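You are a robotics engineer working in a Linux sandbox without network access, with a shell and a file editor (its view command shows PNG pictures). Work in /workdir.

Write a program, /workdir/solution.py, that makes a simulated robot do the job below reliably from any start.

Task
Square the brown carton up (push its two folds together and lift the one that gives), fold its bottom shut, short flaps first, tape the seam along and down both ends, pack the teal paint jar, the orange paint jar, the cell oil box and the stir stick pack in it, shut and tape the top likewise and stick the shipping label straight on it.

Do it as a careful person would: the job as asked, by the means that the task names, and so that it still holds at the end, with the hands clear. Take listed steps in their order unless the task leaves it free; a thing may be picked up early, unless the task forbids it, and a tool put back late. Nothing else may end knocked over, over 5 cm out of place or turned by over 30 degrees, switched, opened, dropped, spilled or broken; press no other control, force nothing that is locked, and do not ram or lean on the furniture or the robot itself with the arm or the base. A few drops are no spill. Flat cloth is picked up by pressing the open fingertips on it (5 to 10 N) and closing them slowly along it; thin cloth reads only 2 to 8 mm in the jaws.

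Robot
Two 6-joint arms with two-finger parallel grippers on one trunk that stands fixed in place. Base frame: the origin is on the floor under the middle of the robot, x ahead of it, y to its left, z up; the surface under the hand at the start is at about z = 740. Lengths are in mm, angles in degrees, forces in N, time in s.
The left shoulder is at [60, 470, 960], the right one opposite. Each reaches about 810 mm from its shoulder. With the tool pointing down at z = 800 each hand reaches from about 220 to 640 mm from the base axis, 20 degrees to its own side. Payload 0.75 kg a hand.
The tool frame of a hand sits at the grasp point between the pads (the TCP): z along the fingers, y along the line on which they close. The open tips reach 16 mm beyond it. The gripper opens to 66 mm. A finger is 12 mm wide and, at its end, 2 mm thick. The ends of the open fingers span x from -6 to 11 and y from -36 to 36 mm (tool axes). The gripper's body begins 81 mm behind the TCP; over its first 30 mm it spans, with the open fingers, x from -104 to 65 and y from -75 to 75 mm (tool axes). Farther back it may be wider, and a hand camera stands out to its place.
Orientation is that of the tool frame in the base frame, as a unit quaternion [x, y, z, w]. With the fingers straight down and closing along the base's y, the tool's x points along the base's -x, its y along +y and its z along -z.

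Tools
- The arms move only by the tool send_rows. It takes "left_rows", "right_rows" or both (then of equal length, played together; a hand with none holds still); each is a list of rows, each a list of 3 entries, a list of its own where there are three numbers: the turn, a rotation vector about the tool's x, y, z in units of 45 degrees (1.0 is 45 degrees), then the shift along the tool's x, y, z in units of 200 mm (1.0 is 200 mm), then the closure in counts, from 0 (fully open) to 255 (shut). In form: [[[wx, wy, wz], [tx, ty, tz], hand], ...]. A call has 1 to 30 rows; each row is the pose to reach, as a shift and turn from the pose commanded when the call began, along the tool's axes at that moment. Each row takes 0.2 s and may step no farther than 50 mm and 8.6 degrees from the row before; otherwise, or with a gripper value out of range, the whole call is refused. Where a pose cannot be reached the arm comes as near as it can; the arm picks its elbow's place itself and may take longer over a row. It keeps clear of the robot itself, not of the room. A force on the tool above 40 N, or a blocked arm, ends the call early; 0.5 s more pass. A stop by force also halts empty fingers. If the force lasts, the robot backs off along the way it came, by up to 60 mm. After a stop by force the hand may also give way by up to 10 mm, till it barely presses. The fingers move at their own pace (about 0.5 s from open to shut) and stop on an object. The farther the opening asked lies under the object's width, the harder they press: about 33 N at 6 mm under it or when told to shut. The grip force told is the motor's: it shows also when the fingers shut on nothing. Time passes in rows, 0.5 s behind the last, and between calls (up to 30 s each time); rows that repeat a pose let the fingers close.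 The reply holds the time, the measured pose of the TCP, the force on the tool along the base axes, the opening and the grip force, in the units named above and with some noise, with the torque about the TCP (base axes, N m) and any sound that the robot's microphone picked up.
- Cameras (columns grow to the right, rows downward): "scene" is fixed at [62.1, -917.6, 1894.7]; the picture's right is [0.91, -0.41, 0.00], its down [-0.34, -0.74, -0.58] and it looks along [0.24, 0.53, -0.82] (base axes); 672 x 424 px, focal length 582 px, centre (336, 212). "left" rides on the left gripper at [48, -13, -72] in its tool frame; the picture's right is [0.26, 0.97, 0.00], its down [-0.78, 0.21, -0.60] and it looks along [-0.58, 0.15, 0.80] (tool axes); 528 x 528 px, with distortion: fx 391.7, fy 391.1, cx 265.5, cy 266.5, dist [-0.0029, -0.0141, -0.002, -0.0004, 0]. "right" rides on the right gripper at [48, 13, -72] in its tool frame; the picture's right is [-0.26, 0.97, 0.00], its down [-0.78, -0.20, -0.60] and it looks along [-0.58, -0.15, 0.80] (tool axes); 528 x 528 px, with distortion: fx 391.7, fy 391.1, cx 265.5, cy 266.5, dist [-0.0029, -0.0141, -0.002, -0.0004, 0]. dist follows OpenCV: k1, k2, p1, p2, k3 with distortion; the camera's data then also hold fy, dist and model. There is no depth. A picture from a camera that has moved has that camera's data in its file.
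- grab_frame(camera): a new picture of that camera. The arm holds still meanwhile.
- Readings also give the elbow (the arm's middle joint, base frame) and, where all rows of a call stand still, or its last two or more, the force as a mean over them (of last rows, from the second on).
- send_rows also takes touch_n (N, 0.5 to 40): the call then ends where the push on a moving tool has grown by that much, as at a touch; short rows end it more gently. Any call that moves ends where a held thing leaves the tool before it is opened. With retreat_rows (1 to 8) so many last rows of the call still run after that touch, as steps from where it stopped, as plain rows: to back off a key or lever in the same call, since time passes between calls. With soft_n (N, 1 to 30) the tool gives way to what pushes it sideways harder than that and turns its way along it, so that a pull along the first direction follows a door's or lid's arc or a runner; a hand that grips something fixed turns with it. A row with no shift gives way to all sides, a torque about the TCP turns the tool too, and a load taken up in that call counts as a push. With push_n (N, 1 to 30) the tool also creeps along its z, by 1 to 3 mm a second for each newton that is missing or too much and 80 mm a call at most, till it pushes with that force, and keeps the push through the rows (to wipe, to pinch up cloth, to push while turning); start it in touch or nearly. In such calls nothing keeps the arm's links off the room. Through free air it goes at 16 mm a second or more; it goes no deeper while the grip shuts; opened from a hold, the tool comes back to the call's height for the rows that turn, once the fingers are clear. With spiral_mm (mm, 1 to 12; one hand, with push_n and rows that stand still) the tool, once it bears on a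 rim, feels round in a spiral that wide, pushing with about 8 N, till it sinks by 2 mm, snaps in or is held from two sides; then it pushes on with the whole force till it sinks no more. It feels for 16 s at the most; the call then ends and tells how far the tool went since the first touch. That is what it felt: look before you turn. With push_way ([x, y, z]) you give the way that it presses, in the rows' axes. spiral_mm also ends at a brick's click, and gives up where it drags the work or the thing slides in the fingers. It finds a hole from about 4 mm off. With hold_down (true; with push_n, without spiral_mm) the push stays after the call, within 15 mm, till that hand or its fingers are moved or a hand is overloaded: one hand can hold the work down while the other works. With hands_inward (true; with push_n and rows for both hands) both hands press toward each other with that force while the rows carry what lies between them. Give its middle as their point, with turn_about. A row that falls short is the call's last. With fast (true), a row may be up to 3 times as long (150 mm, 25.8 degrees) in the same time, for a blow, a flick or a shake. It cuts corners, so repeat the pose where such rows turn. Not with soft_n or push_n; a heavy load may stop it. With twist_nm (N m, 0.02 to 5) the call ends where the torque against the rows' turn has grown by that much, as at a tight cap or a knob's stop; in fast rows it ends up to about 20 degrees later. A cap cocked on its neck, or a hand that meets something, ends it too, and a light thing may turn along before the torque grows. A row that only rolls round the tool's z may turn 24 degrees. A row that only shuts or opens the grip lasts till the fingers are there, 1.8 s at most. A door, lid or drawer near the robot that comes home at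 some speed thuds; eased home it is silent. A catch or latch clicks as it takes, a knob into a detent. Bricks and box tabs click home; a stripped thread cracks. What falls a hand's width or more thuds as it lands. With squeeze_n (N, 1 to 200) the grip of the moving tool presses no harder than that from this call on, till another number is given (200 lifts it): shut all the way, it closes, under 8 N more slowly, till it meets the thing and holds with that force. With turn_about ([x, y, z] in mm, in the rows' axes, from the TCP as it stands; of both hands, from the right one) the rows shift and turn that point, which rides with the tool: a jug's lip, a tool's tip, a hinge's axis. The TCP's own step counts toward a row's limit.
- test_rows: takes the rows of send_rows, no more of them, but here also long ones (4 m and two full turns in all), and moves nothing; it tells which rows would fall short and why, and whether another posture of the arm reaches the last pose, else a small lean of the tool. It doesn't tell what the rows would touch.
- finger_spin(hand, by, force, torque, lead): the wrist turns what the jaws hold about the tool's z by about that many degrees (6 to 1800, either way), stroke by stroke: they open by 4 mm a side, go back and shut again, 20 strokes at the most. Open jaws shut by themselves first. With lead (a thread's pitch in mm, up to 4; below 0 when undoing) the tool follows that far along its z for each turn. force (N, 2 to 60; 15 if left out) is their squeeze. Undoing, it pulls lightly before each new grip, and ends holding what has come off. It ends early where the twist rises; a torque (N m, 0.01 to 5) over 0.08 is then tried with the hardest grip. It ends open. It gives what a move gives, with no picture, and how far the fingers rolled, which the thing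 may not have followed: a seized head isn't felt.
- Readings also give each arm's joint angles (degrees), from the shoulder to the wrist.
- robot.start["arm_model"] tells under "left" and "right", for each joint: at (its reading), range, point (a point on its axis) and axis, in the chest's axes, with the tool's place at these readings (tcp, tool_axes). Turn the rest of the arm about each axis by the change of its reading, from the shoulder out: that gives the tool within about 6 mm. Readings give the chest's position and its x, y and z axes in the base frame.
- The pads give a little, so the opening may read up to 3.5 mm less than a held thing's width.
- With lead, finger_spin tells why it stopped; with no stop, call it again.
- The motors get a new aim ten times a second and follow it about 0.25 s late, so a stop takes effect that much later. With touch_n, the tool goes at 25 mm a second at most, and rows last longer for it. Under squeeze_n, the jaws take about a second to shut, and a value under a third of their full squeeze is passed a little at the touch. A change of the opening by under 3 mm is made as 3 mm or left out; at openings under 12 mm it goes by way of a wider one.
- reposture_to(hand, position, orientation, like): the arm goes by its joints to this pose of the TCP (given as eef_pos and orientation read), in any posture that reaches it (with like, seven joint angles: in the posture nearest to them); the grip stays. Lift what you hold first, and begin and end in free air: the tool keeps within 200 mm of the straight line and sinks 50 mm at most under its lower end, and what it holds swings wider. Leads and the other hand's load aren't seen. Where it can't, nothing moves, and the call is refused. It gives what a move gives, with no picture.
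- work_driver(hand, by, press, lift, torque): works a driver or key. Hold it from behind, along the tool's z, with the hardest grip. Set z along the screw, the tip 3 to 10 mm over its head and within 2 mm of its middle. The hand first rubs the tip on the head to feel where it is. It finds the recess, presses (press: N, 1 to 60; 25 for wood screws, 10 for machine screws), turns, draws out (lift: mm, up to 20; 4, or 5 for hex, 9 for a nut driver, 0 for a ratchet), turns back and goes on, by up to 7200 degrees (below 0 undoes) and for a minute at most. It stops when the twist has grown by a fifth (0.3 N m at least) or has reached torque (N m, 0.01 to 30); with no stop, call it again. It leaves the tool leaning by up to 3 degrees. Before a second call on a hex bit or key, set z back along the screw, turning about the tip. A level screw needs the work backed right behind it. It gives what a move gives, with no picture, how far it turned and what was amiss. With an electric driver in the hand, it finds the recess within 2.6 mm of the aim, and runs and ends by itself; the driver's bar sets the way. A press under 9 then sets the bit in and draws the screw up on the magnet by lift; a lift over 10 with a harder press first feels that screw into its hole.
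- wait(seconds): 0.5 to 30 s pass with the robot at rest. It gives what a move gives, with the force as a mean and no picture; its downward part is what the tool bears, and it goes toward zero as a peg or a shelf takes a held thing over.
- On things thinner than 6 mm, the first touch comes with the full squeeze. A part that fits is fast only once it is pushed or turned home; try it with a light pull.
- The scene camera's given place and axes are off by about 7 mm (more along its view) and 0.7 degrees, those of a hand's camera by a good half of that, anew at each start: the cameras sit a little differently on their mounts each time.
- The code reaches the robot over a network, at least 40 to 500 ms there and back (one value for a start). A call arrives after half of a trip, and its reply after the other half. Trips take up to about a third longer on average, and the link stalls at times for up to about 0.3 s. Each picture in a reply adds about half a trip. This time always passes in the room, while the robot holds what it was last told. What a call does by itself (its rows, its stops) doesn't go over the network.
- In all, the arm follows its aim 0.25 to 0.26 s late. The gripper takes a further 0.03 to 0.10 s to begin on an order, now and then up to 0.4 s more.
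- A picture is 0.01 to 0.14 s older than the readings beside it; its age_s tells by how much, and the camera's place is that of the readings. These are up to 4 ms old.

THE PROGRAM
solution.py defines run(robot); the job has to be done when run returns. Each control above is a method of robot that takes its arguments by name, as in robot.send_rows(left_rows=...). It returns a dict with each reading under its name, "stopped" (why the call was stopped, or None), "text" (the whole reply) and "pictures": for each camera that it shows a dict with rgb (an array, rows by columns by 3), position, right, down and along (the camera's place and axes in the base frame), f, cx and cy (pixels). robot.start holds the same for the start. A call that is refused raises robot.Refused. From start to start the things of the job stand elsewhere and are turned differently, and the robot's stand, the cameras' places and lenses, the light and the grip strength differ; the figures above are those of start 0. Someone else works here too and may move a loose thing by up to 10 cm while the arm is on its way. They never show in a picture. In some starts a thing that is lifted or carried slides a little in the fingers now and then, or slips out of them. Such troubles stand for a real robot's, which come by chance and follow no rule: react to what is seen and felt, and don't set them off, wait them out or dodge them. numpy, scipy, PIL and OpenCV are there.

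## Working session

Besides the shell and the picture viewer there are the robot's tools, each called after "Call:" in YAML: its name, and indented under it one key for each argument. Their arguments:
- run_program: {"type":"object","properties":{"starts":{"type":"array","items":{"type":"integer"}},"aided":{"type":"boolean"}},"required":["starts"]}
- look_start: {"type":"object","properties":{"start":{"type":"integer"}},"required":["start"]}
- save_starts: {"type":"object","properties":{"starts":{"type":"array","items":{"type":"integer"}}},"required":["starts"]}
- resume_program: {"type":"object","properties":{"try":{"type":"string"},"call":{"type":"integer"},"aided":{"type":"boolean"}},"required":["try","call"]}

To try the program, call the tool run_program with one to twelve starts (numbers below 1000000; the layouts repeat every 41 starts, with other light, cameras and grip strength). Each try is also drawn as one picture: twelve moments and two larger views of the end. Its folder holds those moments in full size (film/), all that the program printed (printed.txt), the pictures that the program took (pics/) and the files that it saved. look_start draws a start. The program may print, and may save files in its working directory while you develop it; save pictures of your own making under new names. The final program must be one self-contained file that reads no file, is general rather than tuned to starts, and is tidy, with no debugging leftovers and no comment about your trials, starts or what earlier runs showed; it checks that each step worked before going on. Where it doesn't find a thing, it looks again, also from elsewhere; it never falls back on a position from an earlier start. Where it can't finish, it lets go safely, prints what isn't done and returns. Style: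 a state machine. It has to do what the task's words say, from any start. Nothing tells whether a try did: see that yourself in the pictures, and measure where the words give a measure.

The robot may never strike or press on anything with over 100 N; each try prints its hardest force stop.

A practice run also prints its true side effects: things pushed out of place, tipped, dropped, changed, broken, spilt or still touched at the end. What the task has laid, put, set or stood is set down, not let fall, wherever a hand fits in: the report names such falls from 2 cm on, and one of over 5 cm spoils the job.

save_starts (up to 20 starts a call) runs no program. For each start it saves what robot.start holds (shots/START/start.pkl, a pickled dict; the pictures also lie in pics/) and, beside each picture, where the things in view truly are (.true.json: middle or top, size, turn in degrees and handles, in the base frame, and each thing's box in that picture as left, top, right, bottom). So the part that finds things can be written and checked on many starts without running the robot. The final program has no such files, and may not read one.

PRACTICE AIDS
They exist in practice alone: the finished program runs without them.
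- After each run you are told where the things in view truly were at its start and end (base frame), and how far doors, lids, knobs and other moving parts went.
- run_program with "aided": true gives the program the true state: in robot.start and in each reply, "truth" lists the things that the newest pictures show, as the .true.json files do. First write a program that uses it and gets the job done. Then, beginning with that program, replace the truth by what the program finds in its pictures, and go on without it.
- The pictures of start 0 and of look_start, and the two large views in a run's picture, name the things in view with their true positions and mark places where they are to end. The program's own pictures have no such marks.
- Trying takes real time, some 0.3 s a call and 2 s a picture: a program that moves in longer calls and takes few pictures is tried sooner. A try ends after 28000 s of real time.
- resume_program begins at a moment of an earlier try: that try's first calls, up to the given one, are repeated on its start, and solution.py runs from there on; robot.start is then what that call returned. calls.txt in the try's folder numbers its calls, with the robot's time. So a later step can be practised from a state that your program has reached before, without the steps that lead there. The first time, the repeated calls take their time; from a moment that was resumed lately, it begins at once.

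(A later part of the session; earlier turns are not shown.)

```bash
cd /workdir; cat src/00_head.py src/10_arm.py src/20_rig.py src/25_route.py
```

```text
"""Erect, fill, tape and label a carton with two soft arms.

Lengths are in mm, angles in degrees, forces in N, all in the base frame.
"""
from collections import namedtuple
from functools import lru_cache
from itertools import product

import cv2
import numpy as np
from scipy import sparse
from scipy.spatial.transform import Rotation

TABLE = 740.0


class Trouble(Exception):
    """A step did not work out."""


class Moved(Trouble):
    """A thing is no longer where the hand was going to take it."""


def require(ok, otherwise):
    if not ok:
        raise Trouble(otherwise)


# ---------------------------------------------------------------- geometry

def vec(*values):
    return np.array(values, float)


UP = vec(0, 0, 1)
norm = np.linalg.norm


def unit(v):
    return np.asarray(v, float) / norm(v)


def sin(angle):
    return np.sin(np.radians(angle))


def cos(angle):
    return np.cos(np.radians(angle))


def wrap(angle, period=360):
    return (angle + period / 2) % period - period / 2


def heading(angle):
    return vec(cos(angle), sin(angle), 0)


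def azimuth(v):
    return np.degrees(np.arctan2(v[1], v[0]))


def rot_x(a):
    return np.array([[1, 0, 0], [0, cos(a), -sin(a)], [0, sin(a), cos(a)]])


def rot_y(a):
    return np.array([[cos(a), 0, sin(a)], [0, 1, 0], [-sin(a), 0, cos(a)]])


def rot_z(a):
    return np.array([[cos(a), -sin(a), 0], [sin(a), cos(a), 0], [0, 0, 1]])


def turn(rotation_vector):
    return Rotation.from_rotvec(rotation_vector, degrees=True).as_matrix()


def rotvec(matrix):
    return Rotation.from_matrix(matrix).as_rotvec(degrees=True)


def aim(az, dip, roll=0):
    """Tool axes for fingers that point toward az and dip below the level.

    At roll 0 the jaws close level and the camera hangs below the fingers.
    """
    return rot_z(az) @ rot_y(dip - 90) @ np.diag([-1., 1, -1]) @ rot_z(roll)


class Pose(namedtuple("Pose", "p R")):
    """A place p and axes R."""

    def at(self, local):
        return self.p + np.asarray(local, float) @ self.R.T

    def local(self, point):
        return (point - self.p) @ self.R

    def shifted(self, shift):
        return Pose(self.p + shift, self.R)

    def raised(self, height):
        return self.shifted(UP * height)

    def backed(self, distance):
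        return self.shifted(-distance * self.R[:, 2])

    def turned(self, rotation, pivot):
        return Pose(pivot + rotation @ (self.p - pivot), rotation @ self.R)

    def then(self, other):
        return Pose(self.at(other.p), self.R @ other.R)

    def inverse(self):
        return Pose(-self.p @ self.R, self.R.T)

    def apart(self, other):
        return norm(other.p - self.p), norm(rotvec(self.R.T @ other.R))

    def toward(self, other, share):
        return Pose(self.p + share * (other.p - self.p),
                    self.R @ turn(share * rotvec(self.R.T @ other.R)))


def tips_at(point, axes):
    """The tool pose that has the middle of the fingertips at a point."""
    return Pose(point - 16 * axes[:, 2], axes)


# ---------------------------------------------------------------- the arms

OPEN, SHUT = 0, 255
JOINT_LOW = vec(-172, -100, 5, -172, -102, -172)
JOINT_HIGH = vec(172, 68, 175, 172, 123, 172)
COMPLIANCE = vec(.8, .127, .155, .88, .38, 2.9)     # degrees per N m of load
OWN_SAG = vec(0, .18, .08, .6, .4, .2)              # per N m of own weight
FRICTION = vec(.08, .33, .36, .17, .18, .2)         # degrees of dead band
GEAR_FRICTION = vec(0, .06, .02, 0, 0, 0)           # more per N m
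UPPER_ARM, FOREARM, HAND, CRANK = 305.94, 300.0, 199.9, 11.31
TOOL_AXES = aim(0, 0)


def closure(gap):
    """The gripper value for an opening in mm."""
    return int(np.clip(255 * (1 - gap / 66), OPEN, SHUT))


class Arm:
    """One arm. Its joint angles and poses are true ones: read plus offset."""

    def __init__(self, name):
        self.name = name
        self.side = 1 if name == "right" else -1
        self.shoulder = vec(60, -470 * self.side, 960)
        self.offset = np.zeros(6)
        self.mount_error = np.zeros(6)
        self.bias = np.zeros(6)         # lead learnt from the last errors
        self.push = np.zeros(3)         # force that the hand is to exert
        self.lean = np.zeros(6)         # the way each joint last turned
        self.grip = OPEN
        self.sent = None                # the command that rows start from
        self.goal = None                # joint angles aimed at
        self.carry()

    def carry(self, weight=0.0, centre=(0, 0, 0), outline=()):
        """Note what is held; its centre and outline are in the tool's axes."""
        self.load, self.held = (weight, centre), list(outline)
        self.pusher = np.zeros(3)       # the point that exerts the push

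    def read(self, reply):
        name = self.name
        raw = np.delete(reply[name + "_joint angles"], 2)
        self.told = Pose(vec(*reply[name + "_eef_pos"]), Rotation.from_quat(
            reply[name + "_orientation"]).as_matrix())
        self.q = self.nearby(raw, self.told) + self.offset
        self.pose = self.forward(self.q)
        self.force = vec(*reply[name + "_ft_force"])
        self.gap = reply[name + "_finger_gap"]

    def nearby(self, q, pose):
        """Joint angles next to q that put the tool at the pose."""
        here, jacobian = self.forward(q), self.jacobian(q)
        miss = np.r_[np.degrees(pose.p - here.p) / 1000,
                     rotvec(pose.R @ here.R.T)]
        return q + np.linalg.solve(
            jacobian.T @ jacobian + 1e-3 * np.eye(6), jacobian.T @ miss)

    def links(self, q):
        """The joints' axes, a point on each, and the tool's pose."""
        waist = rot_z(self.side * q[0])
        elbow = self.shoulder + waist @ rot_y(q[1]) @ vec(60, 0, 300)
        forearm = waist @ rot_y(q[1] + q[2] - 90)
        wrist = elbow + FOREARM * forearm[:, 0]
        rolled = forearm @ rot_x(self.side * q[3])
        hand = rolled @ rot_y(q[4]) @ rot_x(self.side * q[5])
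        axes = np.array([self.side * UP, waist[:, 1], waist[:, 1],
                         self.side * forearm[:, 0], rolled[:, 1],
                         self.side * hand[:, 0]])
        points = np.array([self.shoulder] * 2 + [elbow] + [wrist] * 3)
        return axes, points, Pose(wrist + HAND * hand[:, 0], hand @ TOOL_AXES)

    def forward(self, q):
        return self.links(q)[2]

    def jacobian(self, q, point=None):
        """Shift (m) of a point on the tool and its turn, per joint radian."""
        axes, points, tool = self.links(q)
        lever = ((tool.p if point is None else point) - points) / 1000
        return np.c_[np.cross(axes, lever), axes].T

    def postures(self, pose):
        """The joint angles, with the wrist either way, that reach a pose."""
        wrist = pose.p - HAND * pose.R[:, 2] - self.shoulder
        c = (wrist @ wrist - UPPER_ARM ** 2 - FOREARM ** 2) / (
            2 * UPPER_ARM * FOREARM)
        if abs(c) > 1:
            return []
        bend = np.degrees(np.arccos(c))
        rise = (azimuth([norm(wrist[:2]), wrist[2]])
                + azimuth([UPPER_ARM + FOREARM * c, FOREARM * sin(bend)]))
        m = (rot_z(azimuth(wrist)) @ rot_y(bend - rise)).T @ pose.R \
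            @ TOOL_AXES.T
        pitch = np.degrees(np.arccos(np.clip(m[0, 0], -1, 1)))
        found = [vec(self.side * azimuth(wrist), 90 - CRANK - rise,
                     bend + CRANK,
                     self.side * azimuth([-s * m[2, 0], s * m[1, 0]]),
                     s * pitch,
                     self.side * azimuth([s * m[0, 2], s * m[0, 1]]))
                 for s in (1, -1)]
        return [q for q in found if self.margin(q) >= 0]

    def margin(self, q):
        """How far the nearest joint is from its limit."""
        raw = q - self.offset
        return min((raw - JOINT_LOW).min(), (JOINT_HIGH - raw).min())

    def follow(self, q, poses):
        """Joint angles along the poses, going on from q; None if it jumps."""
        path = []
        for pose in poses:
            options = self.postures(pose)
            if not options:
                return None
            best = min(options, key=lambda x: np.abs(x - q).sum())
            if np.abs(best - q).max() > (50 if abs(q[4]) > 8 else 100):
                return None
            path.append(best)
            q = best
        return path

    def command(self, q):
        """The pose to ask for so that the arm rests at q and pushes so."""
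        axes, points, tool = self.links(q)
        elbow, wrist = points[2:4]

        def torque(weight, centre):
            return np.cross(centre - points, -weight * UP / 1000).dot(
                axes.T).diagonal()

        upper = torque(7.8, (self.shoulder + 3 * elbow) / 4)
        lower = torque(7.2, .4 * elbow + .6 * wrist)
        own = (upper * (np.arange(6) < 2) + lower * (np.arange(6) < 3)
               + torque(7, tool.at((-8, 0, -113))))
        held = torque(self.load[0], tool.at(self.load[1]))
        friction = FRICTION + GEAR_FRICTION * np.abs(own + held)
        pushing = self.push @ self.jacobian(q, tool.at(self.pusher))[:3]
        return self.forward(
            q - self.offset + self.bias + friction * self.lean - OWN_SAG * own
            + COMPLIANCE * (pushing - held))

    def give_up(self):
        """Aim at where the arm is, with no lead."""
        self.bias, self.lean = np.zeros((2, 6))
        self.goal, self.push = self.q, np.zeros(3)
        self.sent = self.command(self.q)

    @property
    def target(self):
        return self.forward(self.goal)

    @property
    def tips(self):
        return self.pose.at((0, 0, 16))

    @property
    def lag(self):
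        """How far the fingertips are from their aim."""
        return norm(self.tips - self.target.at((0, 0, 16)))


def spread(waypoints, mm, deg):
    """Poses in small steps along lists of waypoints that are run together."""
    rows = []
    for i in range(max(map(len, waypoints)) - 1):
        legs = [(w[min(i, len(w) - 1)], w[min(i + 1, len(w) - 1)])
                for w in waypoints]
        length = max(np.max(np.divide(a.apart(b), (mm, deg))) for a, b in legs)
        steps = max(1, int(np.ceil(length - 1e-6)))
        rows += [[a.toward(b, k / steps) for a, b in legs]
                 for k in range(1, steps + 1)]
    return [list(path) for path in zip(*rows)]


def eased(start, path):
    """The joint path with shorter steps at both of its ends."""
    before = path[-2] if len(path) > 1 else start
    first = [start + .4 * (path[0] - start)] if len(path) > 1 else []
    last = [before + share * (path[-1] - before) for share in (.55, .85, 1)]
    return first + path[:-1] + last


# ---------------------------------------------------------------- moving

class Stopped(Trouble):
    """A move was ended early."""


class Rig:
    """Both arms, driven to true poses."""

    def __init__(self, robot):
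        self.robot = robot
        self.left, self.right = self.arms = Arm("left"), Arm("right")
        self.scene_error = np.zeros(6)
        self.greys = {}
        self.heard = []
        self.take(robot.start)
        for arm in self.arms:
            arm.sent, arm.goal = arm.told, arm.q
            arm.mount = arm.told.inverse().then(
                camera_pose(robot.start["pictures"][arm.name]))

    def take(self, reply):
        self.reply = reply
        self.heard.append(str(reply.get("heard") or ""))
        for arm in self.arms:
            arm.read(reply)
        return reply

    def wait(self, seconds=0.5):
        self.take(self.robot.wait(seconds=seconds))

    def anchor(self, arm):
        """Command the present pose absolutely, so that rows start from it."""
        arm.give_up()
        self.take(self.robot.reposture_to(
            hand=arm.name, position=arm.sent.p.tolist(),
            orientation=Rotation.from_matrix(arm.sent.R).as_quat().tolist(),
            like=np.insert(arm.goal - arm.offset, 2, 0).tolist()))

    def play(self, paths, push=None, relax=False, **options):
        """Run joint paths of equal length, {arm: [angles]}, together.

        push, {arm: force}, is built up on the way; relax lets former pushes
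        and the learnt lead die away.
        """
        commands = []
        for arm, path in paths.items():
            poses, bias, before = [arm.sent], arm.bias, arm.push
            after = (push or {}).get(arm, before * (not relax))
            for k, q in enumerate(path, 1):
                share = k / len(path)
                arm.lean = np.clip(arm.lean + (q - arm.goal) / .1, -1, 1)
                arm.bias = bias * (1 - share * relax)
                arm.push = before + share * (after - before)
                arm.goal = q
                poses.append(arm.command(q))
            commands.append(poses)
        commands = spread(commands, 48, 8.3)
        for first in range(0, len(commands[0]), 30):
            rows = {}
            for arm, poses in zip(paths, commands):
                poses = poses[first:first + 30]
                steps = [arm.sent.inverse().then(pose) for pose in poses]
                rows[arm.name + "_rows"] = [
                    [(rotvec(s.R) / 45).tolist(), (s.p / 200).tolist(),
                     arm.grip] for s in steps]
                arm.sent = poses[-1]
            reply = self.take(self.robot.send_rows(**rows, **options))
            if reply["stopped"] or "out of reach" in reply["text"]:
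                for arm in paths:
                    self.anchor(arm)
                raise Stopped(reply["stopped"] or "a pose was out of reach")

    def plan(self, left, right, mm, deg):
        """Joint paths along straight lines through the waypoints."""
        ways = {arm: [arm.target] + ([way] if isinstance(way, Pose) else way)
                for arm, way in zip(self.arms, (left, right)) if way}
        paths = {}
        for arm, poses in zip(ways, spread(list(ways.values()), mm, deg)):
            start = arm.follow(arm.q, [arm.target])
            arm.goal = start[0] if start else arm.goal
            paths[arm] = arm.follow(arm.goal, poses)
            if paths[arm] is None:
                raise Trouble(f"the {arm.name} arm cannot follow its path")
        joints = np.hstack([[arm.goal] + path for arm, path in paths.items()])
        joints = np.vstack([
            np.linspace(a, b, 2 + int(np.abs(b - a).max() / (1.5 * deg)))[1:]
            for a, b in zip(joints, joints[1:])])
        return dict(zip(paths, map(list, np.hsplit(joints, len(paths)))))

    def move(self, left=None, right=None, mm=30, deg=7, relax=True, **options):
        """Go through a pose or a list of poses with either arm or both."""
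        paths = self.plan(left, right, mm, deg)
        self.play({arm: eased(arm.goal, path) for arm, path in paths.items()},
                  relax=relax, **options)

    def go(self, arm, way, **options):
        self.move(**{arm.name: way}, **options)

    def learn(self, arm, gain):
        """Add a share of the joints' errors to the lead."""
        error = arm.goal - arm.q
        if np.abs(error[[3, 5]]).max() > 12:
            wrong = arm.pose.inverse().then(arm.target)
            error = arm.nearby(arm.q, arm.pose.then(wrong)) - arm.q
        overshot = error * arm.lean < -.12
        arm.lean = np.where(np.abs(error) > .12, np.sign(error), arm.lean)
        arm.bias = arm.bias + gain * error * np.where(overshot, .5, 1)

    def settle(self, *arms, within=1.8, tries=1):
        """Close in on the poses aimed at."""
        for _ in range(tries):
            off = [arm for arm in arms if arm.lag > within]
            if not off:
                return
            for arm in off:
                self.learn(arm, .9)
            self.play({arm: [arm.goal] * 2 for arm in off})

    def reach(self, arm, way, **options):
        self.go(arm, way, **options)
        self.settle(arm)

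    def track(self, left=None, right=None, gain=.7, limit=26, mm=20, push=None):
        """Follow poses one by one against loads; False if they are too great."""
        ways = {arm: way for arm, way in zip(self.arms, (left, right)) if way}
        for i in range(max(map(len, ways.values()))):
            step = [way and way[min(i, len(way) - 1)] for way in (left, right)]
            self.play(self.plan(*step, mm, 6), push)
            if any(norm(arm.force) > limit or arm.lag > 25 for arm in ways):
                return False
            for arm in ways:
                self.learn(arm, gain)
        return True

    def grip(self, arm, value, **options):
        arm.grip = value
        self.play({arm: [arm.goal] * 3}, **options)

    def swing(self, left=None, right=None):
        """Go to postures by the joints."""
        goals = {arm: q for arm, q in zip(self.arms, (left, right))
                 if q is not None}
        steps = 1 + int(max(np.abs((q - arm.goal) / (4, 4, 4, 6, 6, 7)).max()
                            for arm, q in goals.items()))
        self.play({arm: eased(arm.goal, [
            arm.goal + (q - arm.goal) * k / steps for k in range(1, steps + 1)])
            for arm, q in goals.items()}, relax=True)
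        for arm, q in goals.items():
            if arm.pose.apart(arm.target)[0] > 20:
                self.anchor(arm)
                self.play({arm: eased(arm.goal, [q])})

    def look(self, arm=None):
        """A picture from an arm's camera, or from the scene camera."""
        name = arm.name if arm else "scene"
        view = View(self.robot.grab_frame(camera=name)["pictures"][name], arm)
        view.correct(self.scene_error if arm is None
                     else np.r_[arm.offset, arm.mount_error])
        view.grey = self.greys.get(arm)
        return view


# ---------------------------------------------------------------- routes

HAND_POINTS = np.array(
    [(x, y, z) for x, half, depths in (
        (-22, 75, (-81, -111)), (22, 75, (-81, -111)), (65, 28, (-81, -111)),
        (-104, 25, (-81, -130)), (-32, 42, (-140, -220)),
        (32, 42, (-140, -220)), (0, 36, (16,)))
     for y in (-half, half) for z in depths], float)
PLATFORM = vec(195, 0, 833)     # the upper front edge of the robot's own stand


def headroom(arm, q, heaps):
    """How far the hand and what it holds stay above the platform, the things
    on the table, the leaflet behind them, and heaps (centre, radius)."""
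    points = arm.forward(q).at(np.vstack([HAND_POINTS, *arm.held]))
    floor = np.maximum(TABLE + np.where(points[:, 0] < 215, 97, 80),
                       TABLE + 2 * (points[:, 0] - 610))
    for centre, radius in heaps:
        outside = np.maximum(0, norm((points - centre)[:, :2], axis=1) - radius)
        floor = np.maximum(floor, centre[2] - 3 * outside)
    return (points[:, 2] - floor).min()


def branches(arm, poses):
    """(margin, first posture) for the ways to run through the poses."""
    dense = spread([[poses[0]] + list(poses)], 25, 6)[0]
    room = min((pose.at(HAND_POINTS) - PLATFORM)[:, ::2].max(1).min()
               for pose in dense)
    found = []
    for q in arm.postures(poses[0]):
        path = arm.follow(q, dense)
        if path and room > 0:
            found.append((min(min(arm.margin(x), abs(x[4]) + 3,
                                  x[2] - CRANK - 5, room) for x in path), q))
    return found


def ease(arm, *options):
    """The margin with which an arm can run through the best list of poses."""
    return max([margin for poses in options
                for margin, _ in branches(arm, poses)], default=-1)


def choose(arm, options, enough=15):
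    """The list of poses, and its first posture, that suits the arm best."""
    rated = [(min(margin, enough) - .02 * np.abs(q - arm.goal).sum() - .3 * i,
              i, q) for i, poses in enumerate(options)
             for margin, q in branches(arm, poses)]
    if not rated:
        raise Trouble(f"out of the {arm.name} arm's reach")
    _, i, q = max(rated, key=lambda entry: entry[0])
    return options[i], q


def route(arm, goal, heaps):
    """Postures by which the arm swings to the goal and keeps its headroom."""
    def lifted(q, by):
        return q + vec(0, -.55, -.3, 0, 0, 0) * by

    need = min(10, headroom(arm, arm.goal, heaps) - 8,
               headroom(arm, goal, heaps) - 8)
    middle = (arm.goal + goal) / 2
    ways = [[]] + [[lifted(middle, by)] for by in (10, 20, 35)] + [
        [lifted(arm.goal, by), lifted(goal, by)] for by in (10, 20, 35, 50)]
    for way in ways:
        stops = [arm.goal] + way + [goal]
        if all(headroom(arm, q, heaps) >= need and arm.margin(q) >= 0
               for a, b in zip(stops, stops[1:])
               for q in np.linspace(a, b, 12)):
            return stops[1:]
    raise Trouble(f"no free way for the {arm.name} arm")
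```

```bash
cd /workdir; cat src/40_vision.py src/50_model.py src/65_job.py src/68_room.py
```

```text
# ---------------------------------------------------------------- seeing

# A colour is a hue, its tolerance, and the least saturation.
BROWN, TAPE, RED = (33, 14, .27), (32, 12, .62), (2, 12, .4)
TEAL, ORANGE = (204, 22, .38), (22, 11, .55)
PURPLE, YELLOW = (268, 30, .2), (53, 11, .35)
WHITE = None

# parts(*values) gives the corners of convex parts, about the thing's middle on
# the table. It is found at x, y, yaw and these values, and looks the same when
# it is turned by its period.
Shape = namedtuple("Shape", "name colour period parts")
Fit = namedtuple("Fit", "quality values")


def grid(height, step):
    """Points over the part of the table that matters."""
    x, y = np.mgrid[160:780:step, -900:500:step]
    return np.stack([x, y, np.full(x.shape, TABLE + height)], -1)


def sample(image, pixels, outside=0):
    where = np.clip(pixels, -9, 9999).astype(np.float32)
    return cv2.remap(image, where.reshape(len(where), -1, 2), None,
                     cv2.INTER_LINEAR, borderValue=outside
                     ).reshape(pixels.shape[:-1] + image.shape[2:])


def table_colour(views):
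    """The colour in which a camera shows the grey table."""
    places = grid(0, 12)[12:39, 15:92]
    colours = np.vstack([sample(view.rgb, view.pixels(places)).reshape(-1, 3)
                         for view in views]).astype(float)
    colours = colours[colours.min(1) > .5 * np.percentile(colours.min(1), 97)]
    blueness = colours[:, 2] / colours[:, 0]
    return np.median(colours[blueness > np.percentile(blueness, 40)], axis=0)


@lru_cache(64)
def likeness(view, colour):
    """Where a picture has a colour, from 0 to 1, and where it is so dark that
    it may show the robot."""
    hue, saturation, value = cv2.split(cv2.cvtColor(cv2.GaussianBlur(
        (view.rgb / view.grey).astype(np.float32), (0, 0), .9),
        cv2.COLOR_RGB2HSV))
    if colour is WHITE:
        like = np.clip(1.1 * value * (1 - saturation) - .55, 0, 1)
        return (cv2.morphologyEx(like, cv2.MORPH_CLOSE, np.ones((7, 7))),
                (value < .15).astype(np.float32))
    like = (np.clip(.5 + (colour[1] - np.abs(wrap(hue - colour[0]))) / 6, 0, 1)
            * np.clip(.5 + (saturation - colour[2]) / .18, 0, 1)
            * np.clip(value * saturation / .04 - 1.5, 0, 1))
    return like, ((value < .42) & (like < .5)).astype(np.float32)


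def frame(values, height=0):
    """The axes of a thing at x, y and yaw, so high above the table."""
    return Pose(vec(*values[:2], TABLE + height), rot_z(values[2]))


def placed(shape, values):
    return list(map(frame(values).at, shape.parts(*values[3:])))


def outline(view, parts):
    """Points on the parts' common outline in a picture, each as weights of all
    their corners, and the outward normals there."""
    corners = view.pixels(np.vstack(parts))
    size = view.rgb.shape[1::-1]
    basis = np.eye(len(corners))
    weights, normals, hulls = [], [], []
    for own in np.split(np.arange(len(corners)),
                        np.cumsum([len(part) for part in parts])[:-1]):
        ring = own[cv2.convexHull(corners[own].astype(np.float32),
                                  returnPoints=False).ravel()]
        sides = corners[np.roll(ring, -1)] - corners[ring]
        lengths = norm(sides, axis=1) + 1e-9
        outward = sides[:, ::-1] * (1, -1) / lengths[:, None]
        side, share = np.divmod(np.interp(
            np.arange(2, min(lengths.sum(), 6000), 5),
            np.r_[0, lengths.cumsum()], np.arange(len(ring) + 1)), 1)
        side = side.astype(int)
        weights.append(basis[ring[side]] * (1 - share[:, None])
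                       + basis[np.roll(ring, -1)[side]] * share[:, None])
        normals.append(outward[side])
        hulls.append((outward, (outward * corners[ring]).sum(1)))
    weights, normals = np.vstack(weights), np.vstack(normals)
    beside = weights @ corners + 4 * normals
    keep = ((beside > 4) & (beside + 5 < size)).all(1) & (corners.min() > -1e4)
    for outward, offsets in hulls:
        keep &= (beside @ outward.T > offsets).any(1)
    return weights[keep], normals[keep]


def edges(view, shape, values, reach):
    """For the points of a shape's outline that are not hidden: how far out its
    colour ends within reach (NaN if not), in mm; that distance's rates of
    change with the values; and the pixels per mm."""
    parts = placed(shape, values)
    weights, normals = outline(view, parts)
    if not len(weights):
        return np.zeros((0, len(values) + 2))
    points = weights @ np.vstack(parts)
    pixels = view.pixels(points)
    zoom = view.lens[0, 0] / view.pose.local(points)[:, 2]
    rates = np.transpose([
        ((view.pixels(weights @ np.vstack(placed(shape, values + step)))
          - pixels) * normals).sum(1) / zoom / .1
        for step in .1 * np.eye(len(values))])
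    far = int(min(reach * zoom.max(), 90)) + 2
    like, dark = (sample(image, pixels[:, None] + normals[:, None]
                         * np.arange(-far - 4, far + 5)[:, None], outside)
                  for image, outside in zip(likeness(view, shape.colour), (0, 1)))
    fall = (like[:, 2:-6] - like[:, 6:-2]) * (dark[:, 8:] < .5)
    offsets = np.arange(-far, far + 1) / zoom[:, None]
    rated = fall * (fall > .3) * (1 - (offsets / (reach + 2 / zoom[:, None])) ** 2)
    near = np.abs(np.arange(2 * far + 1) - rated.argmax(1)[:, None]) <= 3
    mass = np.maximum(fall, 0) ** 2 * near + 1e-12
    found = np.where(rated.max(1) > 0, (mass * offsets).sum(1) / mass.sum(1),
                     np.nan)
    return np.c_[found, rates, zoom][dark[:, [far, far + 8]].max(1) < .5]


def fit(shape, guess, views, reach=30, doubt=2.5):
    """Fit a shape's outline to pictures. The quality is the share of the
    outline that then lies on an edge; 0 if its place stays in more doubt."""
    values = np.array(guess, float)
    prior = vec(60, 60, 25, *[5] * (len(values) - 3)) ** -2
    for span in np.geomspace(reach, 3, 7):
        table = np.vstack([edges(view, shape, values, span) for view in views])
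        seen = table[~np.isnan(table[:, 0])]
        found, rates, zoom = seen[:, 0], seen[:, 1:-1], seen[:, -1]
        step = np.zeros(len(values))
        for scale in (span, span / 2, span / 3):
            weight = .3 / (1 + zoom ** -2) / (
                1 + ((found - rates @ step) / scale) ** 2) ** 2
            normal = rates.T * weight @ rates + np.diag(prior)
            step = np.linalg.solve(normal, rates.T * weight @ found
                                   - prior * (values - guess))
        values += step
    sure = np.linalg.inv(normal).diagonal()[:2].max() < doubt ** 2
    return Fit(sure * np.sum(np.abs(found - rates @ step) < 2 + 1 / zoom)
               / (len(table) + 8), values)


def from_above(views, colour, places):
    """How much the pictures agree that places have a colour."""
    total, count = np.zeros((2,) + places.shape[:-1], np.float32)
    for view in views:
        like, dark = likeness(view, colour)
        pixels = view.pixels(places)
        total += sample(like, pixels)
        count += 1 - sample(dark, pixels, 1)
    return total / np.maximum(count, 1)


def search(shape, views, *values, near=None, step=4):
    """The best fit of a shape anywhere, or near a place."""
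    height = np.vstack(shape.parts(*values))[:, 2].max()
    places = grid(height, step)
    plan = from_above(views, shape.colour, places)
    half = int(norm(np.vstack(shape.parts(*values))[:, :2], axis=1).max()
               / step) + 5
    yaws, scores = np.arange(0, shape.period, 8), []
    for yaw in yaws:
        mask = np.zeros((2 * half + 1,) * 2, np.float32)
        for part in placed(shape, (0, 0, yaw, *values)):
            cv2.fillConvexPoly(mask, cv2.convexHull(
                np.rint(part[:, 1::-1] / step + half).astype(np.int32)), 1)
        rim = cv2.dilate(mask, np.ones((9, 9))) - mask
        scores.append(cv2.filter2D(plan, -1, mask / mask.sum() - rim / rim.sum(),
                                   borderType=cv2.BORDER_CONSTANT))
    best = np.max(scores, 0)
    if near is not None:
        best *= norm(places[..., :2] - near[:2], axis=-1) < 150
    fits = []
    for _ in range(3):
        cell = np.unravel_index(best.argmax(), best.shape)
        guess = *places[cell][:2], yaws[np.argmax(scores, 0)[cell]], *values
        if best[cell] > .15:
            found = fit(shape, guess, views, max(20, height / 5))
            fits.append((found.quality + best[cell], found))
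        best[norm(places - places[cell], axis=-1) < 40] = 0
    return max(fits, key=lambda entry: entry[0], default=(0, Fit(0, None)))[1]



def table_edge(views):
    """The x at which the table begins: it is brighter than the floor."""
    places = grid(0, 3)[12:62, 100:350]
    light = np.max([sample((view.rgb / view.grey).max(2), view.pixels(places))
                    for view in views], 0)
    rise = np.median(light[3:] - light[:-3], axis=1)
    return places[rise.argmax() + 2, 0, 0]


def slits(views, flat, along):
    """How dark a line across the flat carton's flaps is, so far along it."""
    s, w = np.meshgrid(along + np.arange(-8, 9), np.r_[-120:-60:4, 60:120:4])
    points = frame(flat, 10).at(np.stack([s, w, 0 * s], -1))
    light = np.array([sample(view.rgb[:, :, 0], view.pixels(points))
                      for view in views], float)
    beside = light[:, :, [0, -1]].min(2)
    return np.mean((beside > 60) * (beside - light.min(2)) / (beside + 1), 1).max()

# ---------------------------------------------------------------- the carton

LONG, SHORT, WALL, FLAP, CARD = 210.0, 150.0, 101.0, 75.0, 3.5
HALF_LONG, HALF_SHORT = LONG / 2 + CARD, SHORT / 2 + CARD
SEAM = 140          # the seam's azimuth in which the gun can run along it
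STAND_Y = -220      # as far right as the left hand can work
NEAR, FAR = RIGHT, LEFT = -1, 1


class Box:
    """The standing carton. s runs along its seam toward the robot's left, n
    across it away from the robot, and h up from the top of its shut flaps."""

    def __init__(self, x, y, seam, top):
        self.seam, self.top = seam, top
        self.centre = vec(x, y, top)
        self.along, self.across = heading(self.seam), heading(self.seam - 90)

    def at(self, s, n, h):
        return self.centre + s * self.along + n * self.across + h * UP

    def aim(self, off_seam, dip, roll=0):
        return aim(self.seam + off_seam, dip, roll)

    def on_short(self, end, angle, radius, n=0.0):
        """A point just outside the short flap that is folded by an angle."""
        inward = radius * sin(angle) - 5 * cos(angle)
        return self.at(end * (LONG / 2 + 2 - inward), n,
                       radius * cos(angle) + 4 * sin(angle) - 5)

    def on_long(self, side, angle, radius, s=0.0):
        inward = radius * sin(angle) - 5 * cos(angle)
        return self.at(s, side * (SHORT / 2 + 2 - inward),
                       radius * cos(angle) + 2 * sin(angle) - 2)


ON_FLAPS, ON_BOTTOM = TABLE + 178.8, TABLE + 106.5      # heights of its top


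# A good's size is its length, its width in the jaws and its height. Its place
# in the carton (s, n, height over the table) is clear of the short flaps' way,
# and facing and dip tell how the hand fits in there.
Good = namedtuple("Good", "name colour size round place facing dip")
GOODS = (
    Good("teal paint jar", TEAL, (54, 54, 42), True, (17, 41, 10), -90, 68),
    Good("orange paint jar", ORANGE, (54, 54, 42), True, (17, -25, 10), 90, 68),
    Good("cell oil box", PURPLE, (75, 40, 36), False, (-43, 22, 7), -90, 67),
    Good("stir stick pack", YELLOW, (105, 40, 26), False, (8, 7, 49), -90, 80))


def cuboid(length, width, low, high):
    return np.array(list(product((-length / 2, length / 2),
                                 (-width / 2, width / 2), (low, high))))


def drum(diameter, low, high):
    return np.array([diameter / 2 * heading(angle) + z * UP
                     for angle in range(0, 360, 15) for z in (low, high)])


def good_shape(good, foot):
    length, width, height = good.size
    parts = ([drum(50, 0, 31), drum(width, 31, height)] if good.round
             else [cuboid(length, width, 0, height)])
    return Shape(good.name, good.colour, 1 if good.round else 180,
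                 lambda: [part + foot * UP for part in parts])


def lying_tube(skew):
    rise = SHORT * vec(cos(skew), 0, sin(skew))
    return [np.vstack([base, base + rise]) - (SHORT / 2, 0, 0)
            for base in (cuboid(LONG + 3 + 4 * sin(skew), WALL, 0, 6),
                         cuboid(LONG - 5 + 12 * sin(skew), WALL + 2 * FLAP, 0, 6))]


def standing_tube(top):
    """The carton by its skew and the angles of its upper flaps."""
    def flap(az, half, width, angle, hinge):
        plate = cuboid(CARD, width, 0, FLAP) @ rot_y(-angle).T
        return (plate + (half + CARD / 2, 0, top - TABLE - hinge)) @ rot_z(az).T

    def parts(skew, near, far, left, right):
        return [part + np.outer(part[:, 1], (sin(skew), cos(skew) - 1, 0))
                for part in (
                    cuboid(2 * HALF_LONG, 2 * HALF_SHORT, 1, top - TABLE - 5),
                    flap(90, SHORT / 2, LONG, near, 3),
                    flap(-90, SHORT / 2, LONG, far, 3),
                    flap(0, LONG / 2, SHORT - 4, left, 7),
                    flap(180, LONG / 2, SHORT - 4, right, 7))]

    return Shape("carton", BROWN, 180, parts)


ALL_UP, SHORTS_DOWN = (0, 0, 0, 0), (0, 0, 88, 88)
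SPRUNG, ALL_DOWN = (45, 45, 88, 88), (88, 88, 90, 90)

FLAT_HALF = vec((LONG + SHORT) / 2, WALL / 2 + FLAP)
BOARD_TOP, FLAT_TOP, HANDLE_HEIGHT, LABEL_HEIGHT = 8, 12, 37, 75
FLAT = Shape("flat carton", BROWN, 180, lambda: lying_tube(2))
LYING = Shape("opened carton", BROWN, 360, lying_tube)
BOARD = Shape("order board", BROWN, 180,
              lambda longer: [cuboid(195 + longer, 195 - longer, 0, BOARD_TOP)])
LABEL = Shape("label", WHITE, 180,
              lambda: [cuboid(114, 76, LABEL_HEIGHT - .5, LABEL_HEIGHT)])
GUN = Shape("tape gun", RED, 360, lambda: [cuboid(128, 18, 23, 51) + (3, 0, 0),
                                           drum(72, 62, 63) + (126, 27, 0)])


# ---------------------------------------------------------------- the job

OVERVIEW = {"left": (48, 70), "right": (-18, 18, 48)}
SURE = .42          # the quality from which on a fit counts


class Job:
    """What is known of the work, and the moves that all steps share."""

    def __init__(self, robot):
        self.rig = Rig(robot)
        self.left, self.right = self.rig.arms
        self.seen = {}              # each thing's last values, by its name
        self.heaps = []
        self.spot = None            # where the carton is shut and taped
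        self.box = None
        self.flaps = ALL_UP
        self.packed = []
        self.board_home = self.gun_home = self.label_grip = None

    def swing(self, arm, posture):
        for stop in route(arm, posture, self.heaps):
            self.rig.swing(**{arm.name: stop})

    def enter(self, arm, *options, enough=15):
        """Swing to the start of the best of some lists of poses; return it."""
        poses, posture = choose(arm, options, enough)
        self.swing(arm, posture)
        return poses

    def park(self, *arms):
        for arm in arms:
            if np.abs(arm.goal - PARK).max() > 1:
                self.swing(arm, PARK)

    def watch(self, arm, point, distance):
        """Take a picture with the point a little above the fingertips."""
        def facing(dip):
            axes = aim(azimuth(point - arm.shoulder), dip)
            camera = Pose(np.zeros(3), axes).then(arm.mount)
            sight = camera.R @ unit((0, -.22, 1))
            return [Pose(point - distance * sight - camera.p, axes)]

        arm.grip = OPEN
        self.enter(arm, *map(facing, (80, 70, 60, 50, 90)))
        return self.rig.look(arm)

    def overview(self, *arms):
        """Pictures of the table from high up, and from the scene camera."""
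        views = []
        for arm in arms:
            arm.grip = OPEN
            for waist in OVERVIEW[arm.name]:
                self.swing(arm, vec(waist, -17, 90, 0, 106, 0))
                views.append(self.rig.look(arm))
            self.park(arm)
        return views + [self.rig.look()]

    def locate(self, shape, guess, *arms, distance=430):
        """Find a thing near a guess, and failing that anywhere."""
        middle = np.vstack(placed(shape, guess)).mean(0)
        views = [self.watch(arm, middle, distance) for arm in arms]
        views.append(self.rig.look())
        found = fit(shape, guess, views)
        if found.quality < .6:
            found = max(found, search(shape, views, *guess[3:], near=guess),
                        key=lambda entry: entry.quality)
        if found.quality < SURE:
            found = search(shape, self.overview(*arms), *guess[3:])
        require(found.quality >= SURE, f"the {shape.name} is not to be seen")
        values = self.seen[shape.name] = found.values
        values[2] = guess[2] + wrap(values[2] - guess[2], shape.period)
        return values

    def find_again(self, shape, *arms, **options):
        return self.locate(shape, self.seen[shape.name], *arms, **options)

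    def confirm(self, shape, *arms, within=12):
        """Make sure, without moving, that a thing is still where it was."""
        values = self.seen[shape.name]
        found = fit(shape, values, [self.rig.look(arm) for arm in arms], 25, 99)
        if found.quality < .25 or norm((found.values - values)[:2]) > within:
            raise Moved(f"the {shape.name} has moved")
        return found.values

    def stands(self, box):
        self.box = box
        self.heaps = [(box.at(0, 0, FLAP * cos(min(self.flaps))), 135)]
        return box

    def find_box(self, *arms):
        """Look at the standing carton. While its flaps are up it may be askew;
        it is then taken as it will stand when squared up from its far wall."""
        box = self.box
        x, y, seam, skew, *flaps = self.locate(
            standing_tube(box.top), (*box.centre[:2], box.seam, 0, *self.flaps),
            *arms or self.rig.arms)
        centre = vec(x, y, 0)
        if self.flaps == ALL_UP:
            centre -= rot_z(seam) @ vec(sin(skew), cos(skew) - 1, 0) * SHORT / 2
        self.stands(Box(*centre[:2], seam, box.top))
        return flaps


def survey(job):
    """Find all things, and choose where to work."""
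    views = job.overview(job.left, job.right)

    def find(shape, *values, near=None):
        found = search(shape, views, *values, near=near)
        for arm, y in ((job.right, -600), (job.right, -250), (job.left, 50)):
            if found.quality < SURE:
                views.append(job.watch(arm, vec(470, y, TABLE), 430))
                job.park(arm)
                found = search(shape, views, *values, near=near)
        require(found.quality >= SURE, f"the {shape.name} is not to be seen")
        job.seen[shape.name] = found.values
        return found.values

    goods = [find(good_shape(good, BOARD_TOP)) for good in GOODS]
    job.board_home = find(BOARD, 0, near=np.median(goods, axis=0))
    label, flat = find(LABEL), find(FLAT)
    find(GUN)
    label[2] = wrap(label[2], 180)
    if slits(views, flat, 30) > slits(views, flat, -30):
        flat[2] -= 180
    job.spot = vec(np.clip(table_edge(views) + 122, 350, 415),
                   np.clip(label[1], -140, -120), TABLE)


# ---------------------------------------------------------------- making room

def sliding(arm, track):
    """The options to run the fingertips along points, at slopes that grip."""
    az = azimuth(np.mean(track, axis=0) - arm.shoulder)
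    points = [track[0] + 100 * UP, *track, track[-1] + 100 * UP]
    return [[tips_at(point, aim(az, dip, roll)) for point in points]
            for dip, roll in ((88, 0), (79, 0), (49, 90), (49, -90))]


def track_of(local, old, new):
    """The way of a point on a thing that goes from old values to new ones."""
    return [frame(values).at(local) for values in np.linspace(old, new, 5)]


def slide(job, tracks):
    """Press fingertips on a loose thing and take it along, {arm: points}."""
    rig = job.rig
    ways = {}
    for arm, track in tracks.items():
        arm.grip = SHUT
        ways[arm] = job.enter(arm, *sliding(arm, track), enough=8)

    def all_go(part, drag=None, **options):
        push = {arm: drag * heading(azimuth(track[-1] - track[0])) - 19 * UP
                for arm, track in tracks.items() if drag is not None}
        rig.move(**{arm.name: part(way) for arm, way in ways.items()},
                 push=push, **options)

    all_go(lambda way: way[1].raised(12), mm=20)
    rig.settle(*ways, within=3)
    all_go(lambda way: way[1], 0, mm=6, relax=False)
    all_go(lambda way: way[1], 4, relax=False)
    all_go(lambda way: way[2:-1], 8, mm=12, relax=False)
    all_go(lambda way: way[-2], 0, relax=False)
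    all_go(lambda way: way[-1], mm=20)


def shift(job, local, old, new):
    """Slide a thing with the hand that reaches, or else a part of the way.
    Returns its new values."""
    track = track_of(local, old, new)
    margins = {arm: ease(arm, *sliding(arm, track)[:2]) for arm in job.rig.arms}
    idle, arm = sorted(margins, key=margins.get)
    if margins[arm] < 5 and norm((new - old)[:2]) > 30:
        return shift(job, local, old, old + .7 * (new - old))
    job.park(idle)
    slide(job, {arm: track})
    return new


def move_board(job, goal, local):
    """Slide the order board to a place, by a point on it."""
    for _ in range(5):
        board = job.seen[BOARD.name]
        if norm(goal - board[:2]) < 16:
            return
        guess = shift(job, (*local[:2], BOARD_TOP), board, vec(*goal, *board[2:]))
        job.park(job.right)
        job.locate(BOARD, guess, job.left)
    raise Trouble("the order board does not follow the fingers")


def clear_space(job):
    """Slide the order board out of the way of the work. It stays straight if
    it is taken at its centre of weight, which lies toward the jars."""
    board = job.seen[BOARD.name]
    jars = np.mean([frame(job.seen[good.name]).p for good in GOODS if good.round], 0)
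    move_board(job, vec(board[0], max(board[1], STAND_Y + 372)),
               16 * unit(frame(board).local(jars)))
    for good in GOODS:
        job.seen[good.name][:2] += (job.seen[BOARD.name] - board)[:2]


def surroundings(job):
    """Points on the rims of what the flat carton has to keep clear of."""
    def rim(shape, middle, length, width):
        corners = cuboid(length, width, 0, 0)[[0, 2, 6, 4, 0]] + (*middle, 0)
        return frame(job.seen[shape.name]).at(
            np.vstack(np.linspace(corners[:-1], corners[1:], 8)))

    return np.vstack([rim(LABEL, (15, 0), 144, 118), rim(BOARD, (0, 0), 200, 200),
                      rim(GUN, (93, 17), 350, 180),
                      np.linspace((200, -600, 0), (200, 100, 0), 30)])


def two_tracks(job, old, new):
    """The ways of both hands' fingertips that turn the flat carton, with the
    left hand as far from the goods as it reaches."""
    left, right = job.rig.arms
    points = [vec(s, w, FLAT_TOP) for s in range(-150, 151, 30)
              for w in range(-90, 91, 30)]
    for point in sorted(points, key=lambda p: np.max(track_of(p, old, new), 0)[1]):
        track = track_of(point, old, new)
        if ease(left, *sliding(left, track)) > 7:
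            other = point - 170 * unit(point * (1, 1, 0) - (1, 0, 0))
            return {left: track, right: track_of(other, old, new)}
    return None


def bring_flat(job):
    """Slide the flat carton to where both hands can open it."""
    left, right = job.rig.arms
    home = vec(job.spot[0], STAND_Y - 5, -90)
    places = [home + (dx, dy, 0) for dx in range(-15, 150, 15)
              for dy in range(-150, 60, 15)]
    things = surroundings(job)

    def overlap(values):
        outside = np.abs(frame(values).local(things)[:, :2]) - FLAT_HALF
        return max(0, 8 - outside.max(1).min())

    def cost(new):
        return norm((new - home) * (1, 1, 4)) + 3 * sum(
            map(overlap, np.linspace(flat, new, 5)[1:]))

    for _ in range(8):
        flat = job.find_again(FLAT, left, right, distance=480)
        flat[2] = home[2] + wrap(flat[2] - home[2])
        off = flat - home
        if (abs(off[2]) < 18 and off[0] < 70 and overlap(flat) < 6
                and ease(left, *blocking_ways(left, flat)) > 10):
            return
        new, turned = (min([vec(x, y, yaw) for x, y, _ in places], key=cost)
                       for yaw in (flat[2], flat[2] - np.clip(off[2], -45, 45)))
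        tracks = abs(off[2]) > 5 and two_tracks(job, flat, turned)
        if tracks:
            new = turned
        else:
            job.park(left)
            tracks = {right: track_of((0, 0, FLAT_TOP), flat, new)}
        slide(job, tracks)
        job.seen[FLAT.name] = new
    raise Trouble("the flat carton cannot be brought within reach")


def restore_board(job):
    """Slide the order board back, after the carton if that is in its way."""
    home, box = job.board_home, job.box
    board = job.find_again(BOARD, job.left)
    if norm((board - home)[:2]) < 25:
        return
    overlap = box.centre[1] + 150 - placed(BOARD, home)[0][:, 1].min()
    if overlap > 10:
        carton = vec(*box.centre[:2], box.seam)
        shift(job, (0, 0, box.top - TABLE), carton, carton - (0, overlap, 0))
        job.stands(Box(carton[0], carton[1] - overlap, box.seam, box.top))
    move_board(job, home[:2], (0, 0))
```

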